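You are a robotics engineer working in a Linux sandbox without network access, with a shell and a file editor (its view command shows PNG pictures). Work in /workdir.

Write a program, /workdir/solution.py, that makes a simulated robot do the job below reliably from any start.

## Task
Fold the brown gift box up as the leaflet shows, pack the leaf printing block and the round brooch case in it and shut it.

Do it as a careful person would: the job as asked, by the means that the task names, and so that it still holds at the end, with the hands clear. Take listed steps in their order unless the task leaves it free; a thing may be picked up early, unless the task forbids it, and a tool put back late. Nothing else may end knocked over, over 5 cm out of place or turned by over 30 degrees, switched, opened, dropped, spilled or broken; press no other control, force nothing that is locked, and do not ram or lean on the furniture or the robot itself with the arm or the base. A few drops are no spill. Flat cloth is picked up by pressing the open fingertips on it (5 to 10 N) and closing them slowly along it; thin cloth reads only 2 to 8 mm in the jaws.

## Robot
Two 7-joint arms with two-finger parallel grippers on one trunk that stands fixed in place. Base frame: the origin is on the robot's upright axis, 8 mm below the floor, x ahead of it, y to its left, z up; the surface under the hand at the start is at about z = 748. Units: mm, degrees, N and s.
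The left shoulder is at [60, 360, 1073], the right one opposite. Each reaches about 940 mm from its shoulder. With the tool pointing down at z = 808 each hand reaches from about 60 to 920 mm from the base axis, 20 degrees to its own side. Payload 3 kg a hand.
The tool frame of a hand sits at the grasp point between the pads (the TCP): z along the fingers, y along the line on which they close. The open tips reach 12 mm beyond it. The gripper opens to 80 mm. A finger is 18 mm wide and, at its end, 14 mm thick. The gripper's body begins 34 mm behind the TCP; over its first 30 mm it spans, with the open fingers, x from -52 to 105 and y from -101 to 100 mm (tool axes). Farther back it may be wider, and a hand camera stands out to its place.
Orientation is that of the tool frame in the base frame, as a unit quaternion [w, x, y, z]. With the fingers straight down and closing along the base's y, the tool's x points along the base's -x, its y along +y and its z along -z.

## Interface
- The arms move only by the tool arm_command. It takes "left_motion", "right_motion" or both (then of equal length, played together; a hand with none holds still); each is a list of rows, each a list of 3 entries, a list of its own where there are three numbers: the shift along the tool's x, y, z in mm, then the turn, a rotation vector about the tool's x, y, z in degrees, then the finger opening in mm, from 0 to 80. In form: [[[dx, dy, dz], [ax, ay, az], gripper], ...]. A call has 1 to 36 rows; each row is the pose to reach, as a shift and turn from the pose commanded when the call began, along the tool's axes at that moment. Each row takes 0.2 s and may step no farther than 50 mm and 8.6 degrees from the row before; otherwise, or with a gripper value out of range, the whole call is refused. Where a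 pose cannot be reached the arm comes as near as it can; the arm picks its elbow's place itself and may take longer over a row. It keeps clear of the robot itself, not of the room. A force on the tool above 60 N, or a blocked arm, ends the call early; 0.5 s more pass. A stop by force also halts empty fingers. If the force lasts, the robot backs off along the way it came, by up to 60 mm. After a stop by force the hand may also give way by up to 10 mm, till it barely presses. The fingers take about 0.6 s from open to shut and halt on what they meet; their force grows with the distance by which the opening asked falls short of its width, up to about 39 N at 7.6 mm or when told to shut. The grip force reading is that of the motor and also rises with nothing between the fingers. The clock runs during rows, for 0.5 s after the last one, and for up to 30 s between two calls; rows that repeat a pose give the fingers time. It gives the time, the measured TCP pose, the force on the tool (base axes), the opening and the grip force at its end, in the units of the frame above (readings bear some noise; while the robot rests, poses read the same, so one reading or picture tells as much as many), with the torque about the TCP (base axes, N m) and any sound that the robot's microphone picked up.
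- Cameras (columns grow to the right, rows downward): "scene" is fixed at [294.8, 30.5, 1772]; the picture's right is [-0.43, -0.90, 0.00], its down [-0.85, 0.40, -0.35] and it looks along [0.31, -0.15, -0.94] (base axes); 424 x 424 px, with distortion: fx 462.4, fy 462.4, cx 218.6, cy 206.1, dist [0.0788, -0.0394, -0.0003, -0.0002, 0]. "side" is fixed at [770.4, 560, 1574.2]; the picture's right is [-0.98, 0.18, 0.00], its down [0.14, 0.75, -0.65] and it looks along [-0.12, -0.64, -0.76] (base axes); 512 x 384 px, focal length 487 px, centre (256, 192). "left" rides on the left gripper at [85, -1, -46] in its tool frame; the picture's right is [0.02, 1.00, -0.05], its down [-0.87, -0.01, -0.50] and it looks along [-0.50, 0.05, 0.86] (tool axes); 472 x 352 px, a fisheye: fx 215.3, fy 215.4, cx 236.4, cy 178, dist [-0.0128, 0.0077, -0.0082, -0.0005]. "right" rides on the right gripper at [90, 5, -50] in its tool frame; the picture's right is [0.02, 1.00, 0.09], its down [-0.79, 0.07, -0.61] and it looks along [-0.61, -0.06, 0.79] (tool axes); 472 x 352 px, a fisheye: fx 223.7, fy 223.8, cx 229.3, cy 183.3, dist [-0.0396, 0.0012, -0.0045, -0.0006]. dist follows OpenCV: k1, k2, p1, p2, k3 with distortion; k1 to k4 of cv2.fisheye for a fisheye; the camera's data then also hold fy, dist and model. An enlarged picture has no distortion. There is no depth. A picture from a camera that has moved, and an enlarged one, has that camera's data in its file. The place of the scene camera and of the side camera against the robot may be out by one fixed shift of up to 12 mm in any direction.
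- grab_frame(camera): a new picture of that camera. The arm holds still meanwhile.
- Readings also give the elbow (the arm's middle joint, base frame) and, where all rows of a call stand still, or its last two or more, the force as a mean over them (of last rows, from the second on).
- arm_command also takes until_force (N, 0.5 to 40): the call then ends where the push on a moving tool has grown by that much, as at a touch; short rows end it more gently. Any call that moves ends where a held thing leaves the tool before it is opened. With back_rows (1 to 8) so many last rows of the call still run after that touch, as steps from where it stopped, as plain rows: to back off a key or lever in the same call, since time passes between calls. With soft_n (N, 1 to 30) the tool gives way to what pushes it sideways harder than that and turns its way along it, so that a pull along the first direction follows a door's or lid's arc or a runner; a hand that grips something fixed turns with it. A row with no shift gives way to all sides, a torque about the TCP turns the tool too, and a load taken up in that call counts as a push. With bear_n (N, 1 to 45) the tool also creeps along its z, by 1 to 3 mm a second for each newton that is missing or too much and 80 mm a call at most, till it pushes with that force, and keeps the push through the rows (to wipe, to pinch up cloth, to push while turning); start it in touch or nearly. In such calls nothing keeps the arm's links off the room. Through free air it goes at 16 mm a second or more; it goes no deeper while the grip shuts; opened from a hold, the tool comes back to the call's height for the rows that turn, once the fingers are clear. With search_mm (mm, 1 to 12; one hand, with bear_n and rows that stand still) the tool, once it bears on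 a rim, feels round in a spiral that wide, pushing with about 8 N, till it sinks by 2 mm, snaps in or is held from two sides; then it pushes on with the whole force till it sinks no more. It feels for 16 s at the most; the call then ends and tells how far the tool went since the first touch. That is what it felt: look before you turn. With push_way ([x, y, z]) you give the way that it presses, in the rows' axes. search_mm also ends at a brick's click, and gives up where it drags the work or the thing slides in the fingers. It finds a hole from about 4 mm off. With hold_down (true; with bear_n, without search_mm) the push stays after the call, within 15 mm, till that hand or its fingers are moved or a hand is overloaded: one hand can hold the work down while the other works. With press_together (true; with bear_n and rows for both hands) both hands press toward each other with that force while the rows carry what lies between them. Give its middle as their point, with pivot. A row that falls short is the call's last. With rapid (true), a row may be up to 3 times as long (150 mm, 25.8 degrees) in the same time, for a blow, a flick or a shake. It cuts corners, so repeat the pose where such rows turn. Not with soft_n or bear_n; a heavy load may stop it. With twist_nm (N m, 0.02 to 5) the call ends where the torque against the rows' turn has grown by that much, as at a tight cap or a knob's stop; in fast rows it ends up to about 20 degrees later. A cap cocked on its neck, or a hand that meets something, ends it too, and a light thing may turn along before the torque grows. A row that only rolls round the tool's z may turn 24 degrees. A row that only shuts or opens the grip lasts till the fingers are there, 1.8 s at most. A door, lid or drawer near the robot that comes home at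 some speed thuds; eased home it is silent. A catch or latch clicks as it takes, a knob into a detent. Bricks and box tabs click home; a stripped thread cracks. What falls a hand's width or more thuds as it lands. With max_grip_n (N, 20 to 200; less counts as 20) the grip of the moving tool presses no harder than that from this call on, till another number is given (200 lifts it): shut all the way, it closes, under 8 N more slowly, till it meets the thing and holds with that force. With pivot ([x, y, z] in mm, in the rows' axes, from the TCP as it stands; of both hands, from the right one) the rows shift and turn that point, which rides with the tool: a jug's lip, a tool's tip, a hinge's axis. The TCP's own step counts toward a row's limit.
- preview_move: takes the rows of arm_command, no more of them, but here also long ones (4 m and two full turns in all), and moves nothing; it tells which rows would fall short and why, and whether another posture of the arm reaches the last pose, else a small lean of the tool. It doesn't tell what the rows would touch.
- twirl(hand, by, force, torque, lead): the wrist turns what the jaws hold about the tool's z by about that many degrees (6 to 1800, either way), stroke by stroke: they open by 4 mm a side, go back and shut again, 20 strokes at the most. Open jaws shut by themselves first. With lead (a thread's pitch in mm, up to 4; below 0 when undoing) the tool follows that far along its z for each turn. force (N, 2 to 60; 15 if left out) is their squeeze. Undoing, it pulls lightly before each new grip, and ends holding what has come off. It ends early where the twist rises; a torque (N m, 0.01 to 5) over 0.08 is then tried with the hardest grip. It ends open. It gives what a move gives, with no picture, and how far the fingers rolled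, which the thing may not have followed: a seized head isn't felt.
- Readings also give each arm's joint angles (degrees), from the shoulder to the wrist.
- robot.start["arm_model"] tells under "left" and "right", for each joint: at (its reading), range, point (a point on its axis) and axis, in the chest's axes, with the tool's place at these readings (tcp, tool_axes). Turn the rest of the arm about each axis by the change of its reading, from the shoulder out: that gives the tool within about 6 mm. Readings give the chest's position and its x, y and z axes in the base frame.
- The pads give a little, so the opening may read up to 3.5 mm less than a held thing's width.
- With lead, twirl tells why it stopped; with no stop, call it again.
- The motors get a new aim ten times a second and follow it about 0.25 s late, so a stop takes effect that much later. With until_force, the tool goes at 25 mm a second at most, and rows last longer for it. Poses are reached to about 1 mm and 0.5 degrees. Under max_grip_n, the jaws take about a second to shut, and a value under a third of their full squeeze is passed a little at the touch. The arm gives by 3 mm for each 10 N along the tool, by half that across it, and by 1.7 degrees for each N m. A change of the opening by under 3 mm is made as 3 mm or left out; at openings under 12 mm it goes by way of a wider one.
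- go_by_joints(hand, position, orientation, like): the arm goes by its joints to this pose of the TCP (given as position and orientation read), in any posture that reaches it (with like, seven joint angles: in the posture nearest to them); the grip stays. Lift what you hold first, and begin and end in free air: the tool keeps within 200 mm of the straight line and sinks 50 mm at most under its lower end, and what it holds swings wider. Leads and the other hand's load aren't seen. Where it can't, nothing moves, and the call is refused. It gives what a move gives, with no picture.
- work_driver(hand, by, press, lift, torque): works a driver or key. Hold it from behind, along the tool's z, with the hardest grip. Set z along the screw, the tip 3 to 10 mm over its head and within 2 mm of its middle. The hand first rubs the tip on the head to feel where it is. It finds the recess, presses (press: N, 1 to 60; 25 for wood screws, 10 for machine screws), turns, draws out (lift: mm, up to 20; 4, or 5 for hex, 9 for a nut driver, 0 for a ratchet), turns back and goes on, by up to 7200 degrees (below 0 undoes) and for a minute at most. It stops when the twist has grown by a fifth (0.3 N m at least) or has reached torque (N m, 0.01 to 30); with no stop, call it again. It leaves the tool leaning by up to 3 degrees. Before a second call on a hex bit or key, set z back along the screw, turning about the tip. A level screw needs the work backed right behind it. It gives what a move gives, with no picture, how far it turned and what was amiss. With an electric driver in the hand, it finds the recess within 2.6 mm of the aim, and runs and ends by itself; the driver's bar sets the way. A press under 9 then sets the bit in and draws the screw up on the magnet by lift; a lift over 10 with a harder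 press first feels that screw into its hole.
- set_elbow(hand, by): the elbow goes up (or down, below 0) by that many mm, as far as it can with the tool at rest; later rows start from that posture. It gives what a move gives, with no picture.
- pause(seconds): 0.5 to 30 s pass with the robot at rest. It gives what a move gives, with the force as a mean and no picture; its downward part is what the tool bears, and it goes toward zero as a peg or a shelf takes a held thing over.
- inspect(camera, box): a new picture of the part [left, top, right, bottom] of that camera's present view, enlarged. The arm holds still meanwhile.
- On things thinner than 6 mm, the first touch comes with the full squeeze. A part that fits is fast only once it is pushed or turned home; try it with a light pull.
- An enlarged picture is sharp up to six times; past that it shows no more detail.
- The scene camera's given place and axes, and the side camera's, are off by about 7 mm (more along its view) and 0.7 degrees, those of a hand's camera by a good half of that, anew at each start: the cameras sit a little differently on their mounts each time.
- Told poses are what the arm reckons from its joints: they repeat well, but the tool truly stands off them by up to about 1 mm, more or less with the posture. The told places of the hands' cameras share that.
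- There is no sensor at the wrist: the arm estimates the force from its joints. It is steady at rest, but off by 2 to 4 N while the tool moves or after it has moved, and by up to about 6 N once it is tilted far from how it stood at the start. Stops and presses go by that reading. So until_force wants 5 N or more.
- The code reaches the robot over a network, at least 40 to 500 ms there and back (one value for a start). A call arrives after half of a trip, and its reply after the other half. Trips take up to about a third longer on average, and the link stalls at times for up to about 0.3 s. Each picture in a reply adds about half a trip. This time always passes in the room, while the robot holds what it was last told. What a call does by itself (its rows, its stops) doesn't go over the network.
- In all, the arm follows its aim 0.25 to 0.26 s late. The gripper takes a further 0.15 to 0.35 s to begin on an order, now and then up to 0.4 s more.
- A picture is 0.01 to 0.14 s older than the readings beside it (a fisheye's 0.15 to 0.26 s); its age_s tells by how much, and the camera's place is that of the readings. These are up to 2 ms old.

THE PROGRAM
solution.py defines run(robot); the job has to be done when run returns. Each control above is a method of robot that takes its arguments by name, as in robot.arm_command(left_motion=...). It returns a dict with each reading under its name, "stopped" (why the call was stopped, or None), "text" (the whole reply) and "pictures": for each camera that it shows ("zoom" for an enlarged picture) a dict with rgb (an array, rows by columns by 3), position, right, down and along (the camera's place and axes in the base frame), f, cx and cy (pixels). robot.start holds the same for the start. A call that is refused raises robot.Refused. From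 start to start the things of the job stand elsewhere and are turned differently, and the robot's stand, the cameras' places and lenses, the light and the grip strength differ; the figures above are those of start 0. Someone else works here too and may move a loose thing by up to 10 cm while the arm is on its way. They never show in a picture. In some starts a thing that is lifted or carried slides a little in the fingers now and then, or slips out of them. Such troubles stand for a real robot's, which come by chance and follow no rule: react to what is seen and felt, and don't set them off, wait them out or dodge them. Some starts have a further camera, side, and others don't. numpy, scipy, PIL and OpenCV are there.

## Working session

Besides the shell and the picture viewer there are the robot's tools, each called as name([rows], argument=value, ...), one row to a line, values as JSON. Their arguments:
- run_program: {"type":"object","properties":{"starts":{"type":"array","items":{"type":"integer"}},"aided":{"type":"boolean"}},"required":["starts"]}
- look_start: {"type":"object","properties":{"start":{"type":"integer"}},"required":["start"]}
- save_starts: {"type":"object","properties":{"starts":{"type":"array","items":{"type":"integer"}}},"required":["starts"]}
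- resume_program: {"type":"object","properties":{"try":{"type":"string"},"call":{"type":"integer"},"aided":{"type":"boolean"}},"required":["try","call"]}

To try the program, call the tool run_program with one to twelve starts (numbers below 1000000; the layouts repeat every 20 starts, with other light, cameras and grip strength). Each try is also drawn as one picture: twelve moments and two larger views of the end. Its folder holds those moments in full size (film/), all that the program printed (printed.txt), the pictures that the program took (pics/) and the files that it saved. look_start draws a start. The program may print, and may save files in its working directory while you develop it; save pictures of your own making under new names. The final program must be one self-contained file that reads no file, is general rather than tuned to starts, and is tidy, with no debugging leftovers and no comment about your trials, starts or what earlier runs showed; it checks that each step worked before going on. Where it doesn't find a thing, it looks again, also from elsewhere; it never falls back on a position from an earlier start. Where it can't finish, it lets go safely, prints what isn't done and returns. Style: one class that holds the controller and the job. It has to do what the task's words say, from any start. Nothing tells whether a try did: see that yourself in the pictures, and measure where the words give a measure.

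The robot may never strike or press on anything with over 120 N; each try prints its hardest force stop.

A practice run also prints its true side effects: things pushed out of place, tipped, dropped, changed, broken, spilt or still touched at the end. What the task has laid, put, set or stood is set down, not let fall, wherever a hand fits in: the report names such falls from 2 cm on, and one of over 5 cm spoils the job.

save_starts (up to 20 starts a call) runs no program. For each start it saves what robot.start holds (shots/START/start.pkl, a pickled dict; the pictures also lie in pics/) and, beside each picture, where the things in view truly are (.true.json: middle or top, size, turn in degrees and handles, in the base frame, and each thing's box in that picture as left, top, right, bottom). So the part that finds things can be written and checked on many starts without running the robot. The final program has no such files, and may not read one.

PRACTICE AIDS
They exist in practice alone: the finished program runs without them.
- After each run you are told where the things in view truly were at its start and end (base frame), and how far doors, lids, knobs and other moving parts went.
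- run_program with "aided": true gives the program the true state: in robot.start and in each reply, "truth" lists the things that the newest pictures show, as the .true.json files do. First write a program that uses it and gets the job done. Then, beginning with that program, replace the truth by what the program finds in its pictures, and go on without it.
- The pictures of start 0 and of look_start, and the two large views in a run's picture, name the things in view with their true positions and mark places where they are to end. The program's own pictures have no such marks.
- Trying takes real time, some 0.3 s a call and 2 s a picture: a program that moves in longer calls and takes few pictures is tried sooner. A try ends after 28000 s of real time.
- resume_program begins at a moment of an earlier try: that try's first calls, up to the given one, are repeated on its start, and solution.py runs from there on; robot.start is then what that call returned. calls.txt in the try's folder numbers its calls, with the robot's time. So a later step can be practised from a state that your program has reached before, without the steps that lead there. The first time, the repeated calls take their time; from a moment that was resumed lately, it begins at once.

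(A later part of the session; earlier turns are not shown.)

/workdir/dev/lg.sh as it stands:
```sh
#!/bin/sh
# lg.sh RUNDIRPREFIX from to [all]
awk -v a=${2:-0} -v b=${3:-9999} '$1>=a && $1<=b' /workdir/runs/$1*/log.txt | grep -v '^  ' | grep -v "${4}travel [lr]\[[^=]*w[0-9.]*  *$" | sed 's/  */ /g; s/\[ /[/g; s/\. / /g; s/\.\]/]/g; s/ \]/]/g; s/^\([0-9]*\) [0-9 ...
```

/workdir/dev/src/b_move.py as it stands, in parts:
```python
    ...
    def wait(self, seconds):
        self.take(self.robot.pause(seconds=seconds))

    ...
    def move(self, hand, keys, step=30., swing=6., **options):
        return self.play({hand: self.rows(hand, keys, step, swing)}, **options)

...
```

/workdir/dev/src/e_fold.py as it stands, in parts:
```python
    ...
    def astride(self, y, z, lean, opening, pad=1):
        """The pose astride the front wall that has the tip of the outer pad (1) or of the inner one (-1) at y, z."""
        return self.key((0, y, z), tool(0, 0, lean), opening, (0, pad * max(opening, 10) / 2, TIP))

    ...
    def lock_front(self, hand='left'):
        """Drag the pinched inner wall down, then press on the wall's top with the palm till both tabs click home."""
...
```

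View /workdir/runs/068_start1002/film.png

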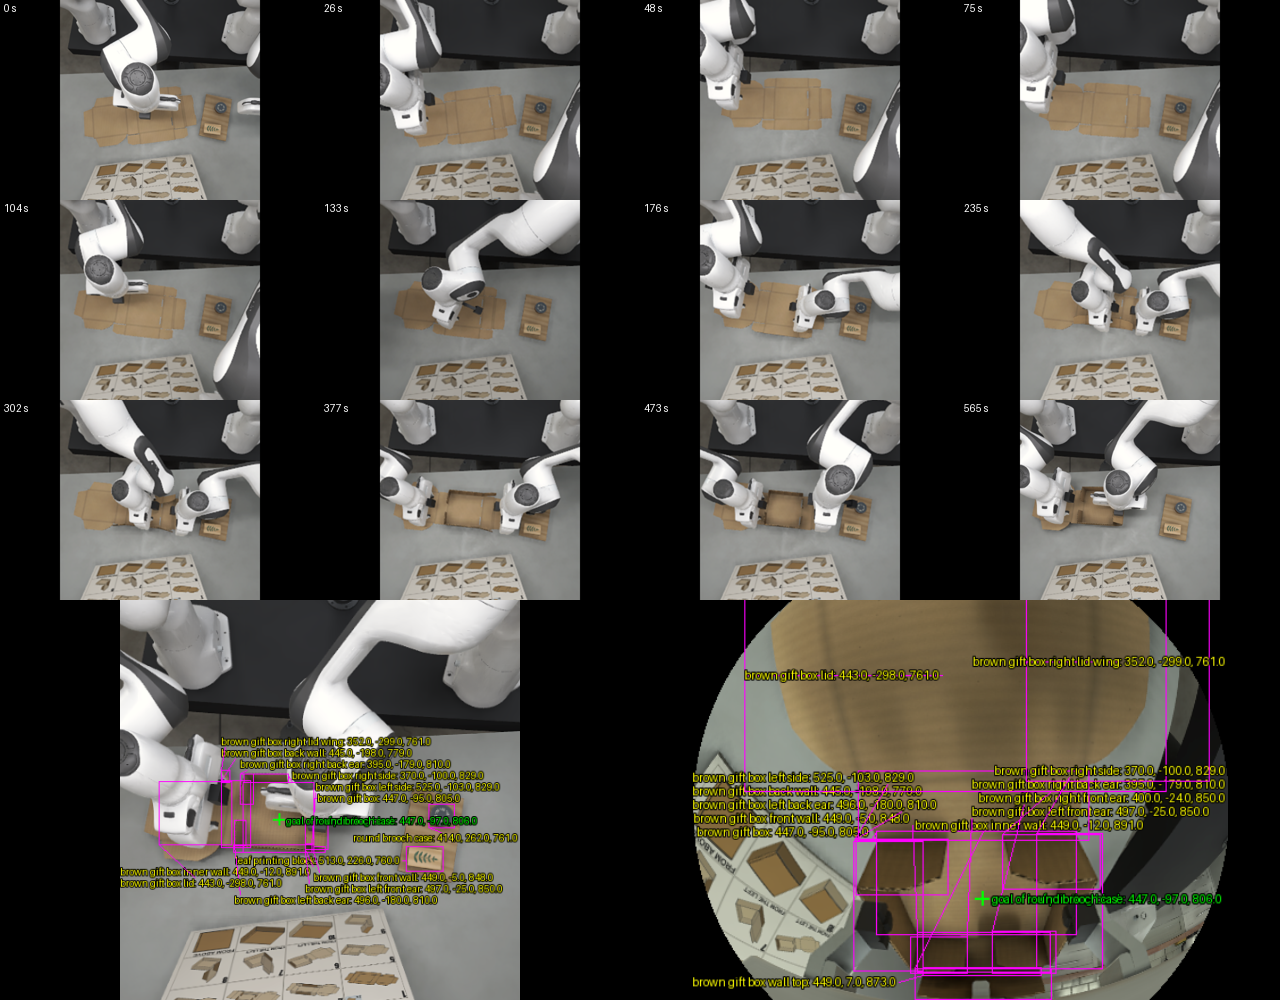

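```bash
cd /workdir && for s in 1004 1008 117 24 35; do a=$(grep 'STEP tuck_front' runs/068_start$s/log.txt | cut -d' ' -f1); echo "== $s"; C=150 dev/lg.sh 068_start$s $((a-5)) $((a+13)) | grep -v STEP; done
```

```text
== 1004
185 fold_front l[0.8 83.1 86.9] F[0 3 2] w2.9 Ls=85 Rs=86 Lfe=89 Rfe=89 fw=86 wt=11 iw=-6 bw=1 tilt1
186 wait l[0.8 82.1 87.2] F[0 2 3] w2.9 fw=87 wt=10
187 fold_front l[0.4 116.1 77.2] F[0 -1 1] w2.9 Lfe=88 fw=54 wt=26 iw=0
188 grip l[0.1 116.4 77.6] F[-1 -1 1] w41.8 fw=50 bw=0 tilt0
189 fold_front l[0.7 181.3 73.8] F[-1 0 1] w41.8 
190 fold_front l[0.8 72.4 55.6] F[-1 1 4] w42 Lfe=96 Rfe=95 fw=91 wt=62 iw=9
191 stroke_down l[1.2 65.6 46.8] F[0 4 4] w41.1 Ls=88 Rs=88 Lfe=99 Rfe=99 wt=82 iw=12
192 stroke_down l[1.2 65.7 42.7] F[-1 5 8] w40.9 Ls=90 Rs=90 wt=85 iw=16
193 stroke_down l[1.4 64.4 39.2] F[-1 3 6] w41.4 Ls=91 Rs=91 Lfe=98 Rfe=98 wt=90
194 stroke_down l[1.3 65.1 37] F[-2 0 10] w38.3 Lfe=92 Rfe=92 wt=97 iw=14
195 stroke_down l[1.4 66.3 31.2] F[-2 2 8] w36.3 wt=98 iw=24
196 stroke_down l[1.4 67.2 29.8] F[-1 1 12] w33.9 iw=29
197 stroke_down l[2.3 69.5 24.3] F[0 -3 3] w33 WEAK3 row 2 (left hand): HELD fw=89 wt=97 iw=43
198 stroke_down l[0.7 68.9 21.7] F[3 -1 5] w33 Lfe=91 Rfe=91
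199 stroke_down l[0.3 70.4 18.8] F[0 0 9] w28.6 iw=51
200 tuck_front l[1 70.2 13.9] F[0 1 11] w28.6 Rfe=90 iw=54
201 tuck_front l[0 80.2 13] F[1 1 0] w9.2 Ls=88 Rs=88 Lfe=90 wt=70 iw=110
202 wait l[-0.3 80.1 12.9] F[1 2 1] w9.2 
203 lock_front l[0.4 77.6 12] F[-5 5 27] w9.2 wt=72 iw=108
== 1008
163 fold_front l[0.5 82.7 87.9] F[2 4 -1] w2.8 Ls=87 Rs=87 Lfe=89 Rfe=89 fw=85 wt=11 iw=-6 bw=2 tilt2
164 wait l[0.5 82.4 87.5] F[1 3 -2] w2.8 tilt1
165 fold_front l[0.4 115.6 77.1] F[3 -1 -1] w2.8 Lfe=88 fw=52 wt=27 iw=1
166 grip l[0.1 116.1 77.3] F[1 0 -1] w41.8 fw=49 bw=0 tilt0
167 fold_front l[-0.1 181 73.1] F[1 0 -2] w41.8 
168 fold_front l[0.2 72.9 55.4] F[1 1 4] w42 Lfe=92 Rfe=90 fw=89 wt=63 iw=10
169 stroke_down l[0.8 65.3 45.4] F[1 3 3] w41.6 Ls=89 Rs=89 Lfe=94 Rfe=92 fw=91 wt=84 iw=12
170 stroke_down l[0.5 64.6 41.5] F[1 2 3] w41.6 wt=89 iw=14
171 stroke_down l[1 64.1 38.9] F[1 3 2] w41.6 Ls=90 wt=92 iw=15
172 stroke_down l[0.5 65.1 36.3] F[1 -1 6] w37.2 Rs=90 Lfe=91 Rfe=90 fw=89 wt=98 iw=17
173 stroke_down l[0.7 65.8 31.5] F[1 0 4] w36.4 iw=26
174 stroke_down l[0.8 67.3 27.8] F[0 -1 1] w32.8 WEAK4 row 3 (left hand): HELD Lfe=90 iw=35
175 stroke_down l[0.7 67.9 26.1] F[4 -1 3] w32.6 iw=38
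176 stroke_down l[0 68 22] F[2 -1 1] w32.6 fw=90 iw=43
177 stroke_down l[0.2 69.6 17.6] F[1 -1 2] w28.6 iw=52
178 tuck_front l[0.4 69 12.4] F[1 1 3] w28.8 iw=55
179 tuck_front l[-0.1 75.9 15.2] F[-1 -1 3] w14.4 wt=72 iw=99 bw=1 err[-1.1 -0.8 0 -0.5] tilt1
180 wait l[0 76.8 14.4] F[-1 1 2] w12.6 wt=70 iw=104
181 lock_front l[0 80.6 11] F[-7 18 33] w9.2 Ls=88 Rs=88 wt=73 iw=108 bw=0 tilt0
== 117
198 fold_front l[0.4 83 86.8] F[-1 4 2] w2.8 Ls=85 Rs=86 Lfe=89 Rfe=89 fw=86 wt=11 iw=-7 bw=1 tilt1
199 wait l[0.4 82.6 86.9] F[-1 3 2] w2.8 
200 fold_front l[0.1 116 77.6] F[1 -1 2] w2.8 Lfe=88 fw=54 wt=26 iw=0
201 grip l[0.2 116.4 77.3] F[0 0 1] w41.8 fw=50 bw=0 tilt0
202 fold_front l[0.3 181 73.8] F[-1 -1 1] w41.8 
203 fold_front l[0.3 73.7 54.9] F[1 2 5] w41.8 Lfe=96 Rfe=96 fw=91 wt=63 iw=9
204 stroke_down l[1.3 65.5 46.1] F[0 6 7] w41.2 Ls=89 Rs=89 Lfe=99 Rfe=99 wt=83 iw=13
205 stroke_down l[1.1 65.4 43.5] F[0 6 8] w41 wt=85 iw=15
206 stroke_down l[1.2 64.8 39.5] F[-1 3 8] w41.4 Ls=91 Rs=91 Lfe=98 Rfe=98 wt=91
207 stroke_down l[1 66 34.6] F[1 -2 5] w37.6 Lfe=92 Rfe=92 wt=98 iw=18
208 stroke_down l[1.1 65.9 32.4] F[1 2 7] w37.2 iw=21
209 stroke_down l[1.8 68 27.5] F[0 0 2] w32.2 WEAK7 row 3 (left hand): HELD iw=35 err[-2.1 -2 -0.3 0.3]
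210 stroke_down l[1 68.4 27.4] F[3 0 5] w32.2 
211 stroke_down l[1 68.4 26.4] F[2 4 12] w31.8 iw=37
212 stroke_down l[0.8 70.2 20.9] F[1 2 9] w29.2 iw=47
213 tuck_front l[0.6 69.4 17.7] F[-1 6 15] w30.2 iw=49
214 tuck_front l[-0.1 80.6 13.4] F[1 7 4] w9.2 Ls=88 Rs=88 Lfe=90 Rfe=90 wt=72 iw=108
215 wait l[-0.2 80.5 13.4] F[0 7 3] w9.2 
216 lock_front l[0.2 77.7 13.4] F[-4 12 29] w9.2 
== 24
179 fold_front l[1.4 82.7 87.1] F[1 4 -2] w2.9 Ls=86 Lfe=89 Rfe=89 fw=83 wt=0 iw=2 bw=6 tilt6
180 wait l[1.5 82.5 87.1] F[1 4 -3] w2.9 
181 fold_front l[1 116 77.8] F[1 -2 -1] w2.9 Lfe=87 fw=47 wt=7 iw=21 tilt7
182 grip l[0.6 116.3 77.3] F[-1 -1 0] w41.9 wt=5 iw=16 bw=0 tilt0
183 fold_front l[0.1 181.5 73.2] F[-2 0 0] w41.9 
184 fold_front l[1.4 74 55.4] F[-1 3 4] w41.7 Lfe=92 Rfe=90 fw=91 wt=40 iw=38
185 stroke_down l[0.5 63.9 46.4] F[-1 1 3] w41.9 Lfe=94 wt=62
186 stroke_down l[0.4 63.1 42.2] F[0 1 5] w42 wt=68
187 stroke_down l[0.3 63.2 38.4] F[-1 0 3] w42 Ls=87 wt=73
188 stroke_down l[0.9 65.6 33.7] F[-1 0 4] w37.2 Ls=88 wt=81 iw=40
189 stroke_down l[0.4 65.3 30.3] F[0 2 1] w37.4 Rs=89 wt=87
190 stroke_down l[0.9 67.9 26] F[0 0 2] w32.1 Ls=90 Lfe=92 wt=96
191 stroke_down l[0.8 67.8 22.5] F[-1 0 3] w32.1 wt=98 iw=43
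192 stroke_down l[1.2 69.8 18.1] F[1 -1 -1] w29.1 WEAK4 row 2 (left hand): HELD Lfe=90 iw=52
193 stroke_down l[0.3 69.8 17.8] F[2 -1 1] w28.8 
194 tuck_front l[-0.3 69.8 11.8] F[0 0 2] w28.8 iw=56
195 tuck_front l[-1.4 80.4 13] F[-3 5 1] w9.2 Ls=88 wt=70 iw=110 err[-0.7 -2.4 -0.1 -0.6]
196 wait l[-1.3 80.4 13] F[-3 5 1] w9.2 
197 lock_front l[-0.2 77.9 10.4] F[-11 9 23] w9.4 heard: click, click wt=81 iw=100
== 35
201 fold_front l[0.2 83 87.5] F[-3 4 0] w3 Ls=85 Rs=86 Lfe=89 Rfe=89 fw=83 wt=9 iw=-7 bw=6 tilt6
202 wait l[0.3 82.6 87.5] F[-3 3 -0] w3 
203 fold_front l[0.5 116.6 77.1] F[-2 -1 -0] w3 Lfe=87 fw=48 wt=25 iw=2
204 grip l[1 116.5 77] F[0 0 -0] w42 wt=24 bw=0 tilt0
205 fold_front l[0.7 181 73.7] F[1 1 0] w42 
206 fold_front l[0.9 74 54.7] F[0 3 3] w41.4 Lfe=97 Rfe=97 fw=91 wt=63 iw=10
207 stroke_down l[0.8 64.6 46.5] F[-2 4 4] w42 Ls=88 Rs=88 Lfe=98 Rfe=98 wt=82 iw=12
208 stroke_down l[1.1 64 43.9] F[-1 5 8] w42 wt=83 iw=15
209 stroke_down l[1 64.1 40.4] F[0 4 7] w42 Ls=90 Rs=90 wt=88
210 stroke_down l[1.4 65.7 36.3] F[0 2 7] w38.7 Ls=91 Rs=91 Lfe=95 Rfe=95 wt=97
211 stroke_down l[1 66.7 31.8] F[0 0 4] w36.6 Lfe=94 Rfe=94 iw=25 err[-0.7 -1.5 -0.7 0.2]
212 stroke_down l[1.8 69.5 29.2] F[-2 0 1] w33.9 WEAK6 row 3 (left hand): HELD Lfe=92 Rfe=92 fw=90 iw=33 err[-2 -3.2 -0.7 0.1]
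213 stroke_down l[0.4 69.8 27.8] F[-1 4 8] w34.2 
214 stroke_down l[0.7 69.5 24.9] F[-1 5 10] w34.2 wt=98 iw=36
215 stroke_down l[1.8 74.6 20.3] F[0 1 0] w29.7 WEAK6 row 2 (left hand): HELD Lfe=91 Rfe=91 wt=97 iw=49 err[-1.8 -5.9 -0.7 -0.1]
216 stroke_down l[1 73.1 19.9] F[-1 9 7] w31.2 iw=47
217 tuck_front l[0.9 73.2 16.6] F[-2 14 14] w31.5 iw=49
218 tuck_front l[0.2 84.4 14.4] F[-1 15 4] w9.3 Ls=89 Rs=89 Lfe=90 Rfe=90 wt=71 iw=109 err[0 -5.9 -0.7 -0]
219 wait l[0.2 84.4 14.5] F[-2 16 4] w9.3 
```

```bash
cd /workdir && diff dev/src_062/e_fold.py dev/src/e_fold.py; cat dev/m22.py
```

```text
184c184
<         """Pull the front wall up by the inner wall, then bring the open hand round behind them."""
---
>         """Pull the front wall up by the inner wall, then roll its top over the ears from behind."""
196,197c196,199
<         self.move(hand, [self.astride(*k, 42) for k in ((180, 105, 20), (214, 85, 25), (204, 50, 30))], 15)
<         self.move(hand, [self.astride(*k, 42) for k in ((142, 50, 37), (113, 52, 40))], 5, 3)
---
>         self.move(hand, [self.astride(*k, 42) for k in ((178, 108, 15), (210, 92, 12), (202, 68, 15))], 15)
>         # The inner finger goes along with one point of the card and so keeps the wall short of upright:
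>         # pressed on the ears before its top covers them, the wall would wedge the sides apart.
>         self.move(hand, [self.astride(*k, 20, 42) for k in ((178, 64), (149, 77), (124, 76), (104.5, 64), (93.5, 46.5))], 5, 3)
199,204c201,204
<     def roll_over(self, hand, limit):
<         """Roll the wall's top over the ears and stroke the inner wall down; back off if that takes more than limit N."""
<         # The inner fingertip circles the crease: sliding along the card, it would wedge the wall in between the sides.
<         self.move(hand, [self.astride(*k, 42) for k in ((93, 52, 40), (85, 46, 39), (85, 45, 27), (85, 41, 10))], 5, 3)
<         for pose in ((37, 9, 42), (34, 9, 42), (30, 8, 37), (27, 7, 37), (23, 5, 33), (20, 3, 33), (16, 1, 29)):
<             self.move(hand, [self.astride(85, *pose)], 2.5)
---
>     def stroke_down(self, hand, limit):
>         """Bring the wall upright and stroke the inner wall down over the ears; back off if that takes more than limit N."""
>         for pose in ((41, 10, 42), (37, 9, 42), (34, 9, 42), (30, 8, 37), (27, 7, 37), (23, 5, 33), (20, 3, 33), (16, 1, 29)):
>             self.move(hand, [self.astride(85, *pose)], 2.5, 3)
206c206
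<                 self.move(hand, [self.astride(*k, 42) for k in ((85, 41, 10), (88, 47, 27), (113, 52, 40))], 5, 3)
---
>                 self.move(hand, [self.astride(85, 41, 10, 42), self.astride(92, 44, 30, 42)], 5, 3)
212c212
<         if not any(self.roll_over(hand, limit) for limit in (22, 26, 32, 38, 44)):
---
>         if not any(self.stroke_down(hand, limit) for limit in (22, 26, 32, 38, 44)):
RESUME=('063_start1004',186)
def adopt(j):
    j.box=truebox(j.robot.T); j.box[2]=pickle.loads(j.robot.states[RESUME[1]])['box'][2]
    j.aim={h:(*j.measured(h),j.aim[h][2]) for h in HANDS}
def trace(j,keys,n,*a):
    rows=j.rows('left',keys,*a)
    for i in range(0,len(rows),n):
        j.play({'left':rows[i:i+n]})
def main(j):
    adopt(j)
    def pulled(wall):
        inner = PINCHED + wall * (1 - PINCHED / 90)
        return j.key(vec(0, 81.5, 1.5) + rot(X, wall) @ (52.5 * Y) + rot(X, inner) @ (33 * Y), tool(0, 0, 90 - inner), 0)
    trace(j,[pulled(w) for w in np.linspace(90,55,6)],9); j.grip('left',42)
    trace(j,[j.astride(*k, 42) for k in ((178, 108, 15), (210, 92, 12), (202, 68, 15))],30,15)
    for k in ((178, 64), (149, 77), (124, 76), (114,70), (104.5, 64), (99,55), (93.5, 46.5)): trace(j,[j.astride(*k,20,42)],30,5,3)
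    j.tuck_front(); j.log(np.round(j.reading['left_joint angles']))
```

```bash
cd /workdir; cat dev/t28.py; for r in 054 057 058; do python3 dev/t28.py $r; done
```

```text
import glob,re,sys
for d in sorted(sum((glob.glob(f'/workdir/runs/{r}*') for r in sys.argv[1:]),[])):
    st={}; out=[]; prev=''; k=-1
    for l in open(d+'/log.txt'):
        st.update(re.findall(r'(\w+)=(-?\d+)',l)); e=re.search(r'err(\[.*?\])',l)
        if e: st['e']=re.sub(' +',' ',e.group(1))
        g=lambda *a:' '.join(st.get(x,'?') for x in a)
        h=lambda l:re.sub(r' +',' ',re.search(r' l(\[.*?\] F\[.*?\])',l).group(1)).replace('. ',' ').replace('.]',']')
        if 'STEP fold_front ' in l: out.append(g('Ls','Rs','Lfe','Rfe'))
        if 'STEP tuck_front' in l: out.append(g('Ls','Rs','Lfe','Rfe','fw','wt','iw','e')+h(prev)); k=2
        k-=1
        if k==0: out.append(g('wt','iw')+h(l)+('LIM' if 'limit' in l else ''))
        prev=l
    print(d[-7:].replace('tart',''),' | '.join(out))
s24 86 87 96 95 91 73 25 [-0.8 -1. -0.3 -0.8][ 1 63 46.5] F[0 2 3] | 98 43[ 1.4 66.9 22 ] F[-1 0 5]
s26 87 88 91 91 90 52 49 [-0.8 -1.9 -0.6 0.1][ 0.3 64 46 ] F[1 3 4] | 87 55[ 0.6 68.1 21.8] F[0 2 1]
s27 87 87 96 96 91 67 30 [-0.9 -0.5 -1. 0. ][ 0.7 64.1 46.6] F[-0 3 6] | 82 57[ 0.6 65.6 24 ] F[ 0 -2 -0]
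s31 88 88 94 94 91 83 12 [-0.7 -0.4 -0.2 -0.3][ 0.3 63.7 46.4] F[1 3 2] | 98 40[ 2 66.1 23.4] F[-1 1 0]
s33 87 87 90 90 90 34 68 [-0.7 -1.3 -0.5 -0.6][ 0.5 63.5 47.4] F[-2 1 4] | 30 115[ 0.6 68.2 21.3] F[2 1 2]
s35 88 88 98 98 91 83 11 [-0.2 -2.5 -0.7 0.2][ 0.7 63.7 46.2] F[1 3 3] | 99 40[ 1.1 67.3 22.7] F[2 1 6]
100 86 87 85 85 | 88 88 98 98 91 78 16 [-0.3 -3. 0.2 0.6][ 0.1 64.4 46.6] F[-1 5 2] | 98 41[ 1 66.8 22.5] F[-1 -0 0]
101 87 87 85 85 | 86 86 97 97 91 63 33 [-1.3 -1.7 -0.2 0.1][ 1.3 64.1 47.8] F[-1 4 5] | 84 58[ 1.3 67.8 23.7] F[-1 -0 6]
102 87 87 85 86 | 85 86 103 105 91 64 30 [ 0.1 0.6 -0.8 -0.5][ 0 65.8 48.7] F[ 1 10 10] | 67 63[-0.1 66.6 33.4] F[-6 5 28]
103 86 88 86 85 | 86 87 95 93 91 59 41 [ 0.7 -2.3 -0.9 0.3][ 0.2 64.2 46.4] F[1 0 3] | 96 45[ 1.5 68.1 22.3] F[-0 0 2]
105 88 89 85 85 | 86 88 97 97 91 55 46 [ 0.3 -1.3 -0.8 -0.3][ 0.6 64 46.2] F[-1 3 1] | 82 60[ 0.6 67.1 22.4] F[-2 -1 -1]
108 88 87 86 85 | 87 86 93 95 91 68 30 [ 0.5 -0.6 -0.1 0.5][ 0.4 63.9 45.8] F[-4 2 2] | 92 34[ 0.8 67.4 33 ] F[-6 9 31]
116 88 89 85 85 | 87 88 99 99 91 42 61 [-0. -0.7 -0.6 -0.4][ 0.1 63.8 46.1] F[2 4 7] | 64 78[ 0.5 66.8 25.2] F[-1 1 1]
109 88 87 86 86 | 87 87 95 95 91 53 48 [ 0.3 -1.8 -0.1 -0.5][ 0.2 64 45.8] F[2 6 4] | 68 76[-0.1 68.8 22.2] F[2 5 6]
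110 87 88 85 86 | 88 88 97 98 91 83 11 [-1.5 -1.9 0.6 -0.4][ 0.5 64 46.4] F[1 3 3] | 98 36[ 1 68.1 24.9] F[1 3 7]
112 88 87 86 86 | 88 87 96 96 91 58 42 [-1. -1.4 -0.1 -0.2][ 0.6 64.6 45.7] F[-0 2 2] | 69 69[ 0.5 67.4 25.3] F[-1 3 7]
114 87 88 86 86 | 87 88 98 98 91 52 49 [ 0.3 -0.6 -0.7 -0.1][ 1 64.4 45.9] F[1 3 2] | 71 67[ 1.8 66.2 25.3] F[0 0 1]
116 88 89 85 86 | 87 88 100 100 91 48 54 [-0.2 -0.9 -0.4 -0.5][ 0.3 63.2 46.2] F[3 5 5] | 74 65[ 0.4 67.2 25.5] F[ 1 3 11]
117 87 87 85 85 | 83 82 116 120 93 65 15 [-3.4 1.3 -0.3 0.6][ 3 67 53.5] F[-1 14 20] | 83 16[ 4.6 63 46.9] F[1 1 5]LIM
119 87 87 85 86 | 86 87 95 94 91 68 29 [-0.2 -0.7 -0.4 -0.1][-0.1 63.3 46.5] F[-0 2 3] | 98 41[ 1.2 68.3 23.7] F[-1 4 5]
```

```bash
cd /workdir && a=$(grep 'STEP tuck_front' runs/054_start33/log.txt | cut -d' ' -f1); C=150 dev/lg.sh 054_start33 $((a)) $((a+22)) | grep -v STEP; ls runs | tail -30 | tr '\n' ' '; sed -n 1,3p runs/062_start1002/calls.txt | cut -c1-200
```

```text
185 fold_front l[0.5 63.5 47.4] F[-2 1 4] w41.9 Lfe=90 Rfe=90 fw=90 wt=34 iw=68
186 tuck_front l[0.6 68.2 21.3] F[2 1 2] w33 fw=89 wt=30 iw=115
187 tuck_front l[0.1 69 12.3] F[1 2 5] w29.7 fw=90 wt=28 iw=122
188 tuck_front l[-0.5 79.6 12.7] F[-1 5 0] w8.9 wt=57
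189 wait l[-0.4 79.7 12.5] F[-1 5 0] w8.9 wt=59 iw=121
190 lock_front l[-0.3 78.2 11.4] F[-8 16 25] w8.9 
191 lock_front l[0.6 79.9 10.2] F[1 -2 1] w16.5 wt=56
192 lock_front l[0.6 80.6 9.9] F[-1 0 11] w16.2 Ls=88 Rs=88 wt=60 iw=118
193 lock_front l[0.8 81.3 8.7] F[-6 4 19] w16.2 wt=72 iw=108
194 lock_front l[0.9 81.8 8.2] F[-5 8 24] w16.5 heard: click, click wt=80 iw=101
195 lock_front l[1.2 81.7 7.4] F[-3 8 28] w16.5 Ls=89 Rs=89 wt=87 iw=93
196 lock_front l[1.2 81.5 7.2] F[-4 7 30] w16.2 wt=90 iw=90
197 wait l[1.3 81.4 6.8] F[-4 6 29] w16.2 wt=94 iw=87
198 lock_front l[0.6 80.7 8.4] F[0 -2 0] w16.2 wt=92 tilt1
199 lock_front l[0.8 77.8 7.7] F[0 1 -1] w30.4 tilt0
200 carry_tray l[0.1 78 24.8] F[-1 0 -1] w30.4 
201 grip l[-0.1 77.9 25.3] F[-2 1 2] w9.6 iw=89
202 travel r[0.2 -108.5 18.2] F[1 2 -1] w79.9 sw34 err[-1.3 0.5 -0.5 -0.7]
058_start112 058_start114 058_start116 058_start117 058_start119 059_start117 060_start117 061_start117 062_start1000 062_start1001 062_start1002 062_start1003 062_start1004 062_start1005 062_start1006 062_start1007 062_start1008 062_start1009 063_start1004 063_start1008 064_start1008 065_start1008 066_start1004 067_start1004 068_start1002 068_start1004 068_start1008 068_start117 068_start24 068_start35 1 3.7 s arm_command
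2 4.9 s pause
3 5.1 s grab_frame
```

```bash
cd /workdir && cat dev/mk2.sh && cat > dev/m23.py <<'E'
RESUME=('068_start1002',207)
def main(j):
    h='left'
    j.move(h,[j.astride(84,14,0,33)]*2+[j.astride(84,25,0,33)],2.5)
    for z,w in ((23,28),(21,24),(19,20),(17,16),(15,12),(13,0)):
        j.move(h,[j.astride(83,z,0,w)]*2)
    j.wait(3)
    j.lock_front()
E
dev/mk2.sh m23
```

```text
#!/bin/sh
cd /workdir; cat dev/src/*.py dev/dbg.py dev/$1.py > solution.py; python3 -m py_compile solution.py
```

resume_program(try="068_start1002", call=207, aided=true)

```text
start 1002: the program ran to its end; ended at 643 s after 47 calls; force stops 0; side effects: gift box back is still touched; picture: runs/069_start1002/film.png
truly, at the start (base frame, mm): brown gift box middle [464.0, -36.0, 741.0], turned -168.0 degrees; leaf printing block middle [513.0, 226.0, 760.0], turned 87.0 degrees; brown gift box inside top [464.0, -37.0, 743.0], turned -168.0 degrees; round brooch case middle [414.0, 262.0, 761.0], turned 90.0 degrees; brown gift box left side middle [563.0, -15.0, 741.0], turned to -0.0 degrees (shut 90.0, open 0.0); brown gift box back wall middle [485.0, -140.0, 741.0], turned to -0.0 degrees (shut 90.0, open 0.0); brown gift box right side middle [365.0, -56.0, 741.0], turned to -0.0 degrees (shut 90.0, open 0.0); brown gift box front wall middle [442.0, 68.0, 741.0], turned to -0.0 degrees (shut 90.0, open 0.0); brown gift box left back ear middle [584.0, -119.0, 741.0], turned to 0.0 degrees (shut 90.0, open 0.0); goods board middle [455.0, 244.0, 746.0], turned -98.0 degrees; brown gift box left front ear middle [541.0, 90.0, 741.0], turned to -0.0 degrees (shut 90.0, open 0.0); brown gift box wall top middle [436.0, 96.0, 741.0], turned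 to -0.0 degrees (shut 90.0, open 0.0); brown gift box right back ear middle [386.0, -160.0, 741.0], turned to 0.0 degrees (shut 90.0, open 0.0); brown gift box right front ear middle [343.0, 49.0, 741.0], turned to -0.0 degrees (shut 90.0, open 0.0); brown gift box inner wall middle [431.0, 122.0, 741.0], turned to 0.0 degrees (shut 90.0, open 0.0); gift box leaflet middle [762.0, -48.0, 872.0], turned -79.0 degrees
truly, at the end (base frame, mm): brown gift box middle [447.0, -84.0, 741.0], turned 178.0 degrees; leaf printing block middle [513.0, 226.0, 760.0], turned 87.0 degrees; brown gift box inside top [447.0, -85.0, 743.0], turned 178.0 degrees; round brooch case middle [414.0, 262.0, 761.0], turned 90.0 degrees; brown gift box inner wall middle [450.0, -9.0, 766.0], turned to 86.5 degrees (shut 90.0, open 0.0); brown gift box front wall middle [450.0, -2.0, 766.0], turned to 89.4 degrees (shut 90.0, open 0.0); brown gift box back wall middle [443.0, -190.0, 741.0], turned to -0.1 degrees (shut 90.0, open 0.0); brown gift box wall top middle [450.0, -5.0, 790.0], turned to 92.7 degrees (shut 90.0, open 0.0); brown gift box left front ear middle [497.0, -7.0, 766.0], turned to 89.6 degrees (shut 90.0, open 0.0); brown gift box right front ear middle [403.0, -4.0, 766.0], turned to 89.6 degrees (shut 90.0, open 0.0); brown gift box left back ear middle [493.0, -166.0, 766.0], turned to 85.6 degrees (shut 90.0, open 0.0); brown gift box right back ear middle [395.0, -163.0, 766.0], turned to 84.7 degrees (shut 90.0, open 0.0); brown gift box lid middle [439.0, -291.0, 742.0], turned to 0.4 degrees (shut 90.0, open 0.0); brown gift box left side middle [524.0, -87.0, 766.0], turned to 89.7 degrees (shut 90.0, open 0.0); brown gift box right side middle [370.0, -81.0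, 766.0], turned to 89.7 degrees (shut 90.0, open 0.0); brown gift box left lid wing middle [530.0, -297.0, 742.0], turned to 0.2 degrees (shut 90.0, open 0.0)
truly, parts that move: brown gift box left side turns from 90 (shut) to 0 (open) degrees: -0 at the start, -0 to 146.1 on the way, 89.7 at the end; brown gift box back wall turns from 90 (shut) to 0 (open) degrees: -0 at the start, -0.6 to 3.1 on the way, -0.1 at the end; brown gift box right side turns from 90 (shut) to 0 (open) degrees: -0 at the start, -0 to 146.1 on the way, 89.7 at the end; brown gift box front wall turns from 90 (shut) to 0 (open) degrees: -0 at the start, -0.1 to 90.6 on the way, 89.4 at the end; brown gift box left back ear turns from 90 (shut) to 0 (open) degrees: 0 at the start, -22.8 to 150.7 on the way, 85.6 at the end; brown gift box left front ear turns from 90 (shut) to 0 (open) degrees: -0 at the start, -22.5 to 145.8 on the way, 89.6 at the end; brown gift box wall top turns from 90 (shut) to 0 (open) degrees: -0 at the start, -3 to 93.9 on the way, 92.7 at the end; brown gift box right back ear turns from 90 (shut) to 0 (open) degrees: 0 at the start, -23 to 147.3 on the way, 84.7 at the end
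```

```bash
cd /workdir && C=150 dev/lg.sh 069
```

```text
208 wait Ls=88 Rs=88 Lfe=90 Rfe=90 Lbe=86 Rbe=85 fw=90 wt=26 iw=131 err[1.8 -3.3 -0.4 -0.7]
209 l[0 69.8 23] F[1 3 -2] w34.4 fw=88 wt=15 iw=125 bw=3 tilt3
210 l[-0.1 70.5 20.9] F[1 1 -4] w32.8 fw=89 wt=8 iw=133 tilt2
211 l[-0.3 71.2 19.5] F[4 -3 -5] w32.2 wt=7 iw=134 bw=2
212 l[-0.3 71.9 17.1] F[4 -5 -5] w31.6 iw=135 tilt1
213 l[-0.2 72.6 15.9] F[2 -8 -6] w30.2 wt=8 iw=137
214 l[-0.3 73.6 13.4] F[3 -11 -6] w28.8 wt=10 bw=1
215 l[-1.1 74.5 11.4] F[3 -12 -6] w28.3 Ls=89 tilt0
216 wait l[-1.2 75.4 11.2] F[1 -9 -5] w27.7 Rs=89 wt=11 iw=138
217 lock_front l[-0.9 75.5 11.1] F[-7 1 26] w27.2 fw=90
218 lock_front l[-0.7 75.6 11.2] F[2 -11 2] w26.9 iw=139
219 lock_front l[-0.5 76.7 11] F[-1 -8 13] w25.8 wt=14
220 lock_front l[-0.5 77.5 10.6] F[-3 -5 25] w25.2 Ls=90 wt=17 iw=138
221 lock_front l[-0.4 78.9 10.4] F[-7 -1 32] w23.8 wt=22 iw=136
222 lock_front l[-0.3 79.6 10.1] F[-8 0 42] w23 wt=25 iw=135
223 wait l[0.8 79.5 9.8] F[-8 0 40] w23 Rs=90
224 lock_front l[0.9 76.2 11.3] F[4 -10 2] w25.2 wt=13 iw=139
225 lock_front l[0.5 76.3 11.3] F[-5 2 34] w24.9 
226 lock_front l[0.3 76.3 11.4] F[2 -8 -1] w24.9 
227 lock_front l[0.5 77.3 11.1] F[2 -7 11] w24.1 wt=18 iw=138
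228 lock_front l[0.2 78.4 10.6] F[-6 -1 23] w22.7 wt=23 iw=136
229 lock_front l[0.5 79.4 10.3] F[-8 2 30] w21.6 wt=28 iw=134
230 lock_front l[0.6 80.2 10.1] F[-7 3 38] w20.7 wt=32 iw=132
231 lock_front l[0.8 81.7 9.5] F[-9 10 51] w19.3 wt=39 iw=129
232 wait l[1.2 82 9.3] F[-8 11 52] w18.8 wt=42 iw=127
233 lock_front l[1.1 77.7 11.1] F[2 -2 3] w21.6 wt=25 iw=135
234 lock_front l[0.2 78.4 11.1] F[-10 9 36] w19.9 wt=30 iw=133
235 lock_front l[0.2 78.5 11.2] F[3 -5 -2] w19.6 
236 lock_front l[0.1 79.6 10.6] F[-1 -5 12] w18.2 wt=36 iw=130
237 lock_front l[0.1 80.6 10.6] F[-4 0 22] w17.4 wt=41 iw=128
238 lock_front l[0.2 81.4 10.2] F[-7 3 32] w16.8 wt=47 iw=124
239 lock_front l[0.4 82.4 8] F[-7 4 33] w17.4 Ls=88 Rs=88 wt=70 iw=103
240 lock_front l[0.4 82.2 7.9] F[-13 8 53] w17.1 Lfe=91 Rfe=91
241 wait l[0.8 82.1 8] F[-12 8 51] w17.1 
242 lock_front l[0.9 81.9 9.1] F[0 0 1] w15.7 WEAK7 row 6 (left hand): HELD Lfe=90 Rfe=90 wt=62 iw=114 err[1.7 -1.8 -0.4 -0.3]
243 lock_front l[0.5 81.7 9.3] F[2 0 2] w16.2 
244 lock_front l[0.7 81.4 9.4] F[-9 17 38] w9 iw=118
245 lock_front l[-0.9 80.9 9.6] F[-2 5 1] w9.5 wt=58 iw=120
246 lock_front l[0.3 81.1 8.5] F[-4 7 12] w9.8 wt=68 iw=112
247 lock_front l[0.5 81.2 8.4] F[-6 7 22] w11.8 iw=110 err[1.5 -0.8 -0.4 -0.2]
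248 lock_front l[0.6 81.3 8.5] F[-7 5 29] w11.8 
249 lock_front l[0.9 81.5 8.5] F[-8 7 34] w12 wt=69
250 lock_front l[1.4 81.2 5.9] F[-10 12 50] w12.9 heard: click, click Ls=90 Rs=90 wt=93 iw=87
251 wait l[1.5 81.1 5.8] F[-9 11 50] w12.9 
252 lock_front l[0.1 80.7 7.2] F[2 0 -0] w10.9 WEAK7 row 6 (left hand): HELD 
253 lock_front l[0.1 80.4 7.2] F[2 3 -0] w11.5 
254 lock_front l[0.4 77.7 7.9] F[1 1 -0] w30.5 
```

```bash
cd /workdir && cat > dev/m23.py <<'E'
RESUME=('068_start1002',207)
def main(j):
    h='left'
    for _ in range(3):
        j.move(h,[j.astride(84,12,0,33)]*2+[j.astride(84,11,12,33)],2.5,3)
        j.move(h,[j.astride(84,11,8,28)]*2,2.5,2)
        for lean in (4,0,-4,-8):
            j.move(h,[j.astride(83-min(lean,0)*.6,12,lean,0)]*2,2.5,1)
        j.wait(2)
        if j.reading['left_width']<13: break
    j.move(h,[j.astride(83,13,0,0)]*2,2.5,2)
    j.lock_front()
E
dev/mk2.sh m23
```

```text
(no output)
```

resume_program(try="068_start1002", call=207, aided=true)

```text
start 1002: the program ran to its end; ended at 663 s after 58 calls; force stops 3, the hardest at 64 N; side effects: gift box is still touched; gift box front is still touched; gift box inner is still touched; gift box back is still touched; picture: runs/070_start1002/film.png
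truly, at the start (base frame, mm): brown gift box middle [464.0, -36.0, 741.0], turned -168.0 degrees; leaf printing block middle [513.0, 226.0, 760.0], turned 87.0 degrees; brown gift box inside top [464.0, -37.0, 743.0], turned -168.0 degrees; round brooch case middle [414.0, 262.0, 761.0], turned 90.0 degrees; brown gift box left side middle [563.0, -15.0, 741.0], turned to -0.0 degrees (shut 90.0, open 0.0); brown gift box back wall middle [485.0, -140.0, 741.0], turned to -0.0 degrees (shut 90.0, open 0.0); brown gift box right side middle [365.0, -56.0, 741.0], turned to -0.0 degrees (shut 90.0, open 0.0); brown gift box front wall middle [442.0, 68.0, 741.0], turned to -0.0 degrees (shut 90.0, open 0.0); brown gift box left back ear middle [584.0, -119.0, 741.0], turned to 0.0 degrees (shut 90.0, open 0.0); goods board middle [455.0, 244.0, 746.0], turned -98.0 degrees; brown gift box left front ear middle [541.0, 90.0, 741.0], turned to -0.0 degrees (shut 90.0, open 0.0); brown gift box wall top middle [436.0, 96.0, 741.0], turned to -0.0 degrees (shut 90.0, open 0.0); brown gift box right back ear middle [386.0, -160.0, 741.0], turned to 0.0 degrees (shut 90.0, open 0.0); brown gift box right front ear middle [343.0, 49.0, 741.0], turned to -0.0 degrees (shut 90.0, open 0.0); brown gift box inner wall middle [431.0, 122.0, 741.0], turned to 0.0 degrees (shut 90.0, open 0.0); gift box leaflet middle [762.0, -48.0, 872.0], turned -79.0 degrees
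truly, at the end (base frame, mm): brown gift box middle [449.0, -80.0, 741.0], turned 178.0 degrees; leaf printing block middle [513.0, 226.0, 760.0], turned 87.0 degrees; brown gift box inside top [449.0, -82.0, 743.0], turned 178.0 degrees; round brooch case middle [414.0, 262.0, 761.0], turned 90.0 degrees; brown gift box front wall middle [451.0, 2.0, 766.0], turned to 90.3 degrees (shut 90.0, open 0.0); brown gift box inner wall middle [451.0, -12.0, 776.0], turned to 137.4 degrees (shut 90.0, open 0.0); brown gift box back wall middle [446.0, -186.0, 741.0], turned to -0.0 degrees (shut 90.0, open 0.0); brown gift box wall top middle [451.0, 1.0, 794.0], turned to 13.4 degrees (shut 90.0, open 0.0); brown gift box left front ear middle [499.0, -3.0, 766.0], turned to 89.8 degrees (shut 90.0, open 0.0); brown gift box right front ear middle [404.0, 0.0, 766.0], turned to 89.8 degrees (shut 90.0, open 0.0); brown gift box left back ear middle [496.0, -161.0, 766.0], turned to 85.6 degrees (shut 90.0, open 0.0); brown gift box right back ear middle [398.0, -159.0, 766.0], turned to 84.7 degrees (shut 90.0, open 0.0); brown gift box lid middle [443.0, -287.0, 741.0], turned to 0.0 degrees (shut 90.0, open 0.0); brown gift box left side middle [526.0, -82.0, 766.0], turned to 89.4 degrees (shut 90.0, open 0.0); brown gift box right side middle [372.0, -78.0, 766.0], turned to 89.4 degrees (shut 90.0, open 0.0); brown gift box left lid wing middle [534.0, -293.0, 741.0], turned to 0.2 degrees (shut 90.0, open 0.0)
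truly, parts that move: brown gift box left side turns from 90 (shut) to 0 (open) degrees: -0 at the start, -0 to 90 on the way, 89.4 at the end; brown gift box back wall turns from 90 (shut) to 0 (open) degrees: -0 at the start, -0.1 to 0.1 on the way, -0 at the end; brown gift box right side turns from 90 (shut) to 0 (open) degrees: -0 at the start, -0 to 90 on the way, 89.4 at the end; brown gift box front wall turns from 90 (shut) to 0 (open) degrees: -0 at the start, -0 to 90.4 on the way, 90.3 at the end; brown gift box left back ear turns from 90 (shut) to 0 (open) degrees: 0 at the start, 0 to 85.6 on the way, 85.6 at the end; brown gift box left front ear turns from 90 (shut) to 0 (open) degrees: -0 at the start, -0 to 89.9 on the way, 89.8 at the end; brown gift box wall top turns from 90 (shut) to 0 (open) degrees: -0 at the start, -1.7 to 26.1 on the way, 13.4 at the end; brown gift box right back ear turns from 90 (shut) to 0 (open) degrees: 0 at the start, 0 to 84.7 on the way, 84.7 at the end
EXC 265 RuntimeError('stopped in row 4 (left hand): the force on the tool passed its limit at 64 N (the readings are from after the stop); the commanded pose is now the measured one')
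```

```bash
cd /workdir && C=150 dev/lg.sh 070
```

```text
208 wait Ls=88 Rs=88 Lfe=90 Rfe=90 Lbe=86 Rbe=85 fw=90 wt=26 iw=131 err[1.8 -3.3 -0.4 -0.7]
209 l[0.2 69.3 16.1] F[-2 1 5] w38.4 fw=86 wt=13 iw=120
210 l[0.4 70.4 14.6] F[1 -5 1] w35 fw=87 wt=10 iw=127
211 l[-0.4 72.8 13.6] F[3 -17 -2] w32.8 Ls=89 Rs=89 iw=131
212 l[-0.5 74.6 11.4] F[3 -10 -4] w29.7 fw=90 wt=9 iw=137
213 l[-1.1 76.4 10.8] F[4 -13 -3] w28.3 wt=12 err[2.3 -4.3 -0.4 -0.9]
214 l[-1.1 78.5 10.3] F[3 -11 -5] w26.9 wt=16
215 wait l[-1.1 79.5 10] F[2 -11 -5] w26.3 wt=17
216 l[0.2 69.4 15.6] F[0 3 1] w38.9 Ls=88 Rs=88 fw=86 wt=11 iw=121 err[1.9 -3 -0.4 -0.4]
217 l[0 70.5 14.3] F[2 0 2] w35.8 Rs=89 wt=10 iw=126
218 l[-0.3 72.9 13.1] F[2 -13 -2] w33.9 Ls=89 fw=87 wt=7 iw=131 err[2.1 -4.3 -0.4 -0.6]
219 l[-0.5 74.2 11.6] F[2 -11 -3] w31.9 fw=89 iw=134
220 l[-0.7 75.7 10.8] F[2 -13 -3] w30.5 wt=10 iw=135
221 l[-1.2 77.9 10.4] F[0 -14 -4] w28.8 fw=90 wt=11 iw=138
222 wait l[-1.5 78.3 9.7] F[1 -14 -5] w28.6 
223 l[0.2 69.3 15.1] F[2 0 -0] w39.5 fw=83 wt=8 iw=121 err[2.1 -2.8 -0.4 -0.5]
224 l[0.2 69.7 14.3] F[2 -4 0] w37.8 fw=84 wt=5 iw=126
225 l[-0.6 72.5 12.7] F[2 -17 -4] w36.1 fw=86 iw=129 err[2.7 -4.6 -0.4 -0.8]
226 l[-0.8 73.8 11.7] F[1 -14 -3] w35 fw=87 iw=131
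227 l[-1 75.5 10.6] F[1 -16 -6] w33.6 fw=88 wt=7 iw=133
228 l[-1.2 77.3 10.4] F[2 -17 -6] w31.9 wt=8 iw=135
229 wait l[-1.3 78 10] F[3 -16 -6] w31.6 fw=89 err[2.7 -6.1 -0.4 -0.8]
230 l[-1 75 11.5] F[1 -11 -4] w33.9 fw=88 wt=1
231 lock_front l[-1 75.1 11.4] F[-7 -3 26] w33.9 wt=3
232 lock_front l[-1 75 11.5] F[2 -12 2] w33.9 
233 lock_front l[-1 75.8 11] F[-4 -12 11] w33.3 Rs=90 wt=6 iw=133
234 lock_front l[-0.8 77 10.5] F[-7 -9 24] w32.8 wt=10 iw=131
235 lock_front l[-0.9 77.6 10.1] F[-9 -8 32] w32.2 wt=15 iw=129
236 lock_front l[-0.8 78.3 9.6] F[-10 -6 37] w31.9 wt=19 iw=127
237 lock_front l[-0.7 78.9 9.1] F[-12 -1 43] w31.6 wt=25 iw=123
238 wait l[-0.5 79 9.1] F[-7 -4 41] w30.8 wt=20 iw=128
239 lock_front l[-0.2 75.2 11.5] F[-1 -13 4] w32.8 fw=89 wt=-1 iw=140
240 lock_front l[0 75.3 11.5] F[-11 -2 32] w32.5 wt=1 iw=138
241 lock_front l[0 75.2 11.6] F[4 -13 2] w32.5 
242 lock_front l[0 75.9 11.2] F[-4 -10 16] w31.9 wt=4 iw=137
243 lock_front l[-0.1 77 10.4] F[-5 -9 24] w31.4 wt=10 iw=134
244 lock_front l[-0.1 77.7 10] F[-6 -6 33] w31.1 wt=15 iw=131
245 lock_front l[-0.1 78.2 9.6] F[-9 -2 40] w30.8 wt=20 iw=127
246 wait l[0 78.5 9.7] F[-6 -6 39] w29.1 wt=11 iw=137
247 lock_front l[0.2 75.4 11.4] F[2 -10 4] w31.4 wt=-1 iw=143
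248 lock_front l[-0.1 75.5 11.4] F[-10 5 38] w31.4 wt=1 iw=141
249 lock_front l[-0.2 75.4 11.5] F[1 -15 0] w31.4 
250 lock_front l[-0.1 76 11] F[-3 -14 12] w31.1 wt=4 iw=139
251 lock_front l[0 76.9 10.5] F[-3 -12 25] w30.2 wt=7 iw=138
252 lock_front l[-0.2 77.9 10.4] F[-3 -10 33] w29.7 wt=11 iw=136
253 lock_front l[-0.3 78.7 10] F[-8 -4 38] w29.4 wt=14
254 lock_front l[-0.1 79.5 9.3] F[-9 -1 57] w28.8 wt=19 iw=132
255 wait l[0.2 79.5 9.2] F[-13 3 57] w28.8 wt=18 iw=133
256 lock_front l[0.3 75.2 11.3] F[2 -13 4] w31.4 wt=-2 iw=143
257 lock_front l[0 75.3 11.3] F[-5 2 41] w31.4 wt=0 iw=141
258 lock_front l[0.1 75.2 11.5] F[0 -8 3] w31.6 
259 lock_front l[0 75.9 11] F[2 -9 14] w31.1 wt=4 iw=139
260 lock_front l[0.2 77 10.6] F[-4 -5 25] w30.2 wt=7
261 lock_front l[0.3 77.7 10.3] F[-2 -3 33] w29.7 wt=10 iw=137
262 lock_front l[0 78.6 9.8] F[-6 0 36] w29.1 wt=13 iw=136
263 lock_front l[0.9 78.7 9.4] F[2 -1 4] w28.6 WEAK8 row 4 (left hand): the force on the tool passed its limit at 62 N (the readings are from after th
264 lock_front l[1.9 78.2 9.1] F[-1 2 11] w28.3 WEAK7 row 4 (left hand): the force on the tool passed its limit at 63 N (the readings are from after t
265 lock_front l[3 78.5 9.3] F[-3 2 10] w28.3 WEAK7 row 4 (left hand): the force on the tool passed its limit at 64 N (the readings are from after the
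265 Traceback (most recent call last):
```

```bash
cd /workdir; cat > dev/m23.py <<'E'
RESUME=('068_start1002',203)
def main(j):
    h='left'
    j.move(h,[j.astride(83,z,0,0) for z in np.linspace(21,17,8)])
    j.wait(3)
    if j.reading['left_width']<13: j.lock_front()
E
dev/mk2.sh m23
```

```text
(no output)
```

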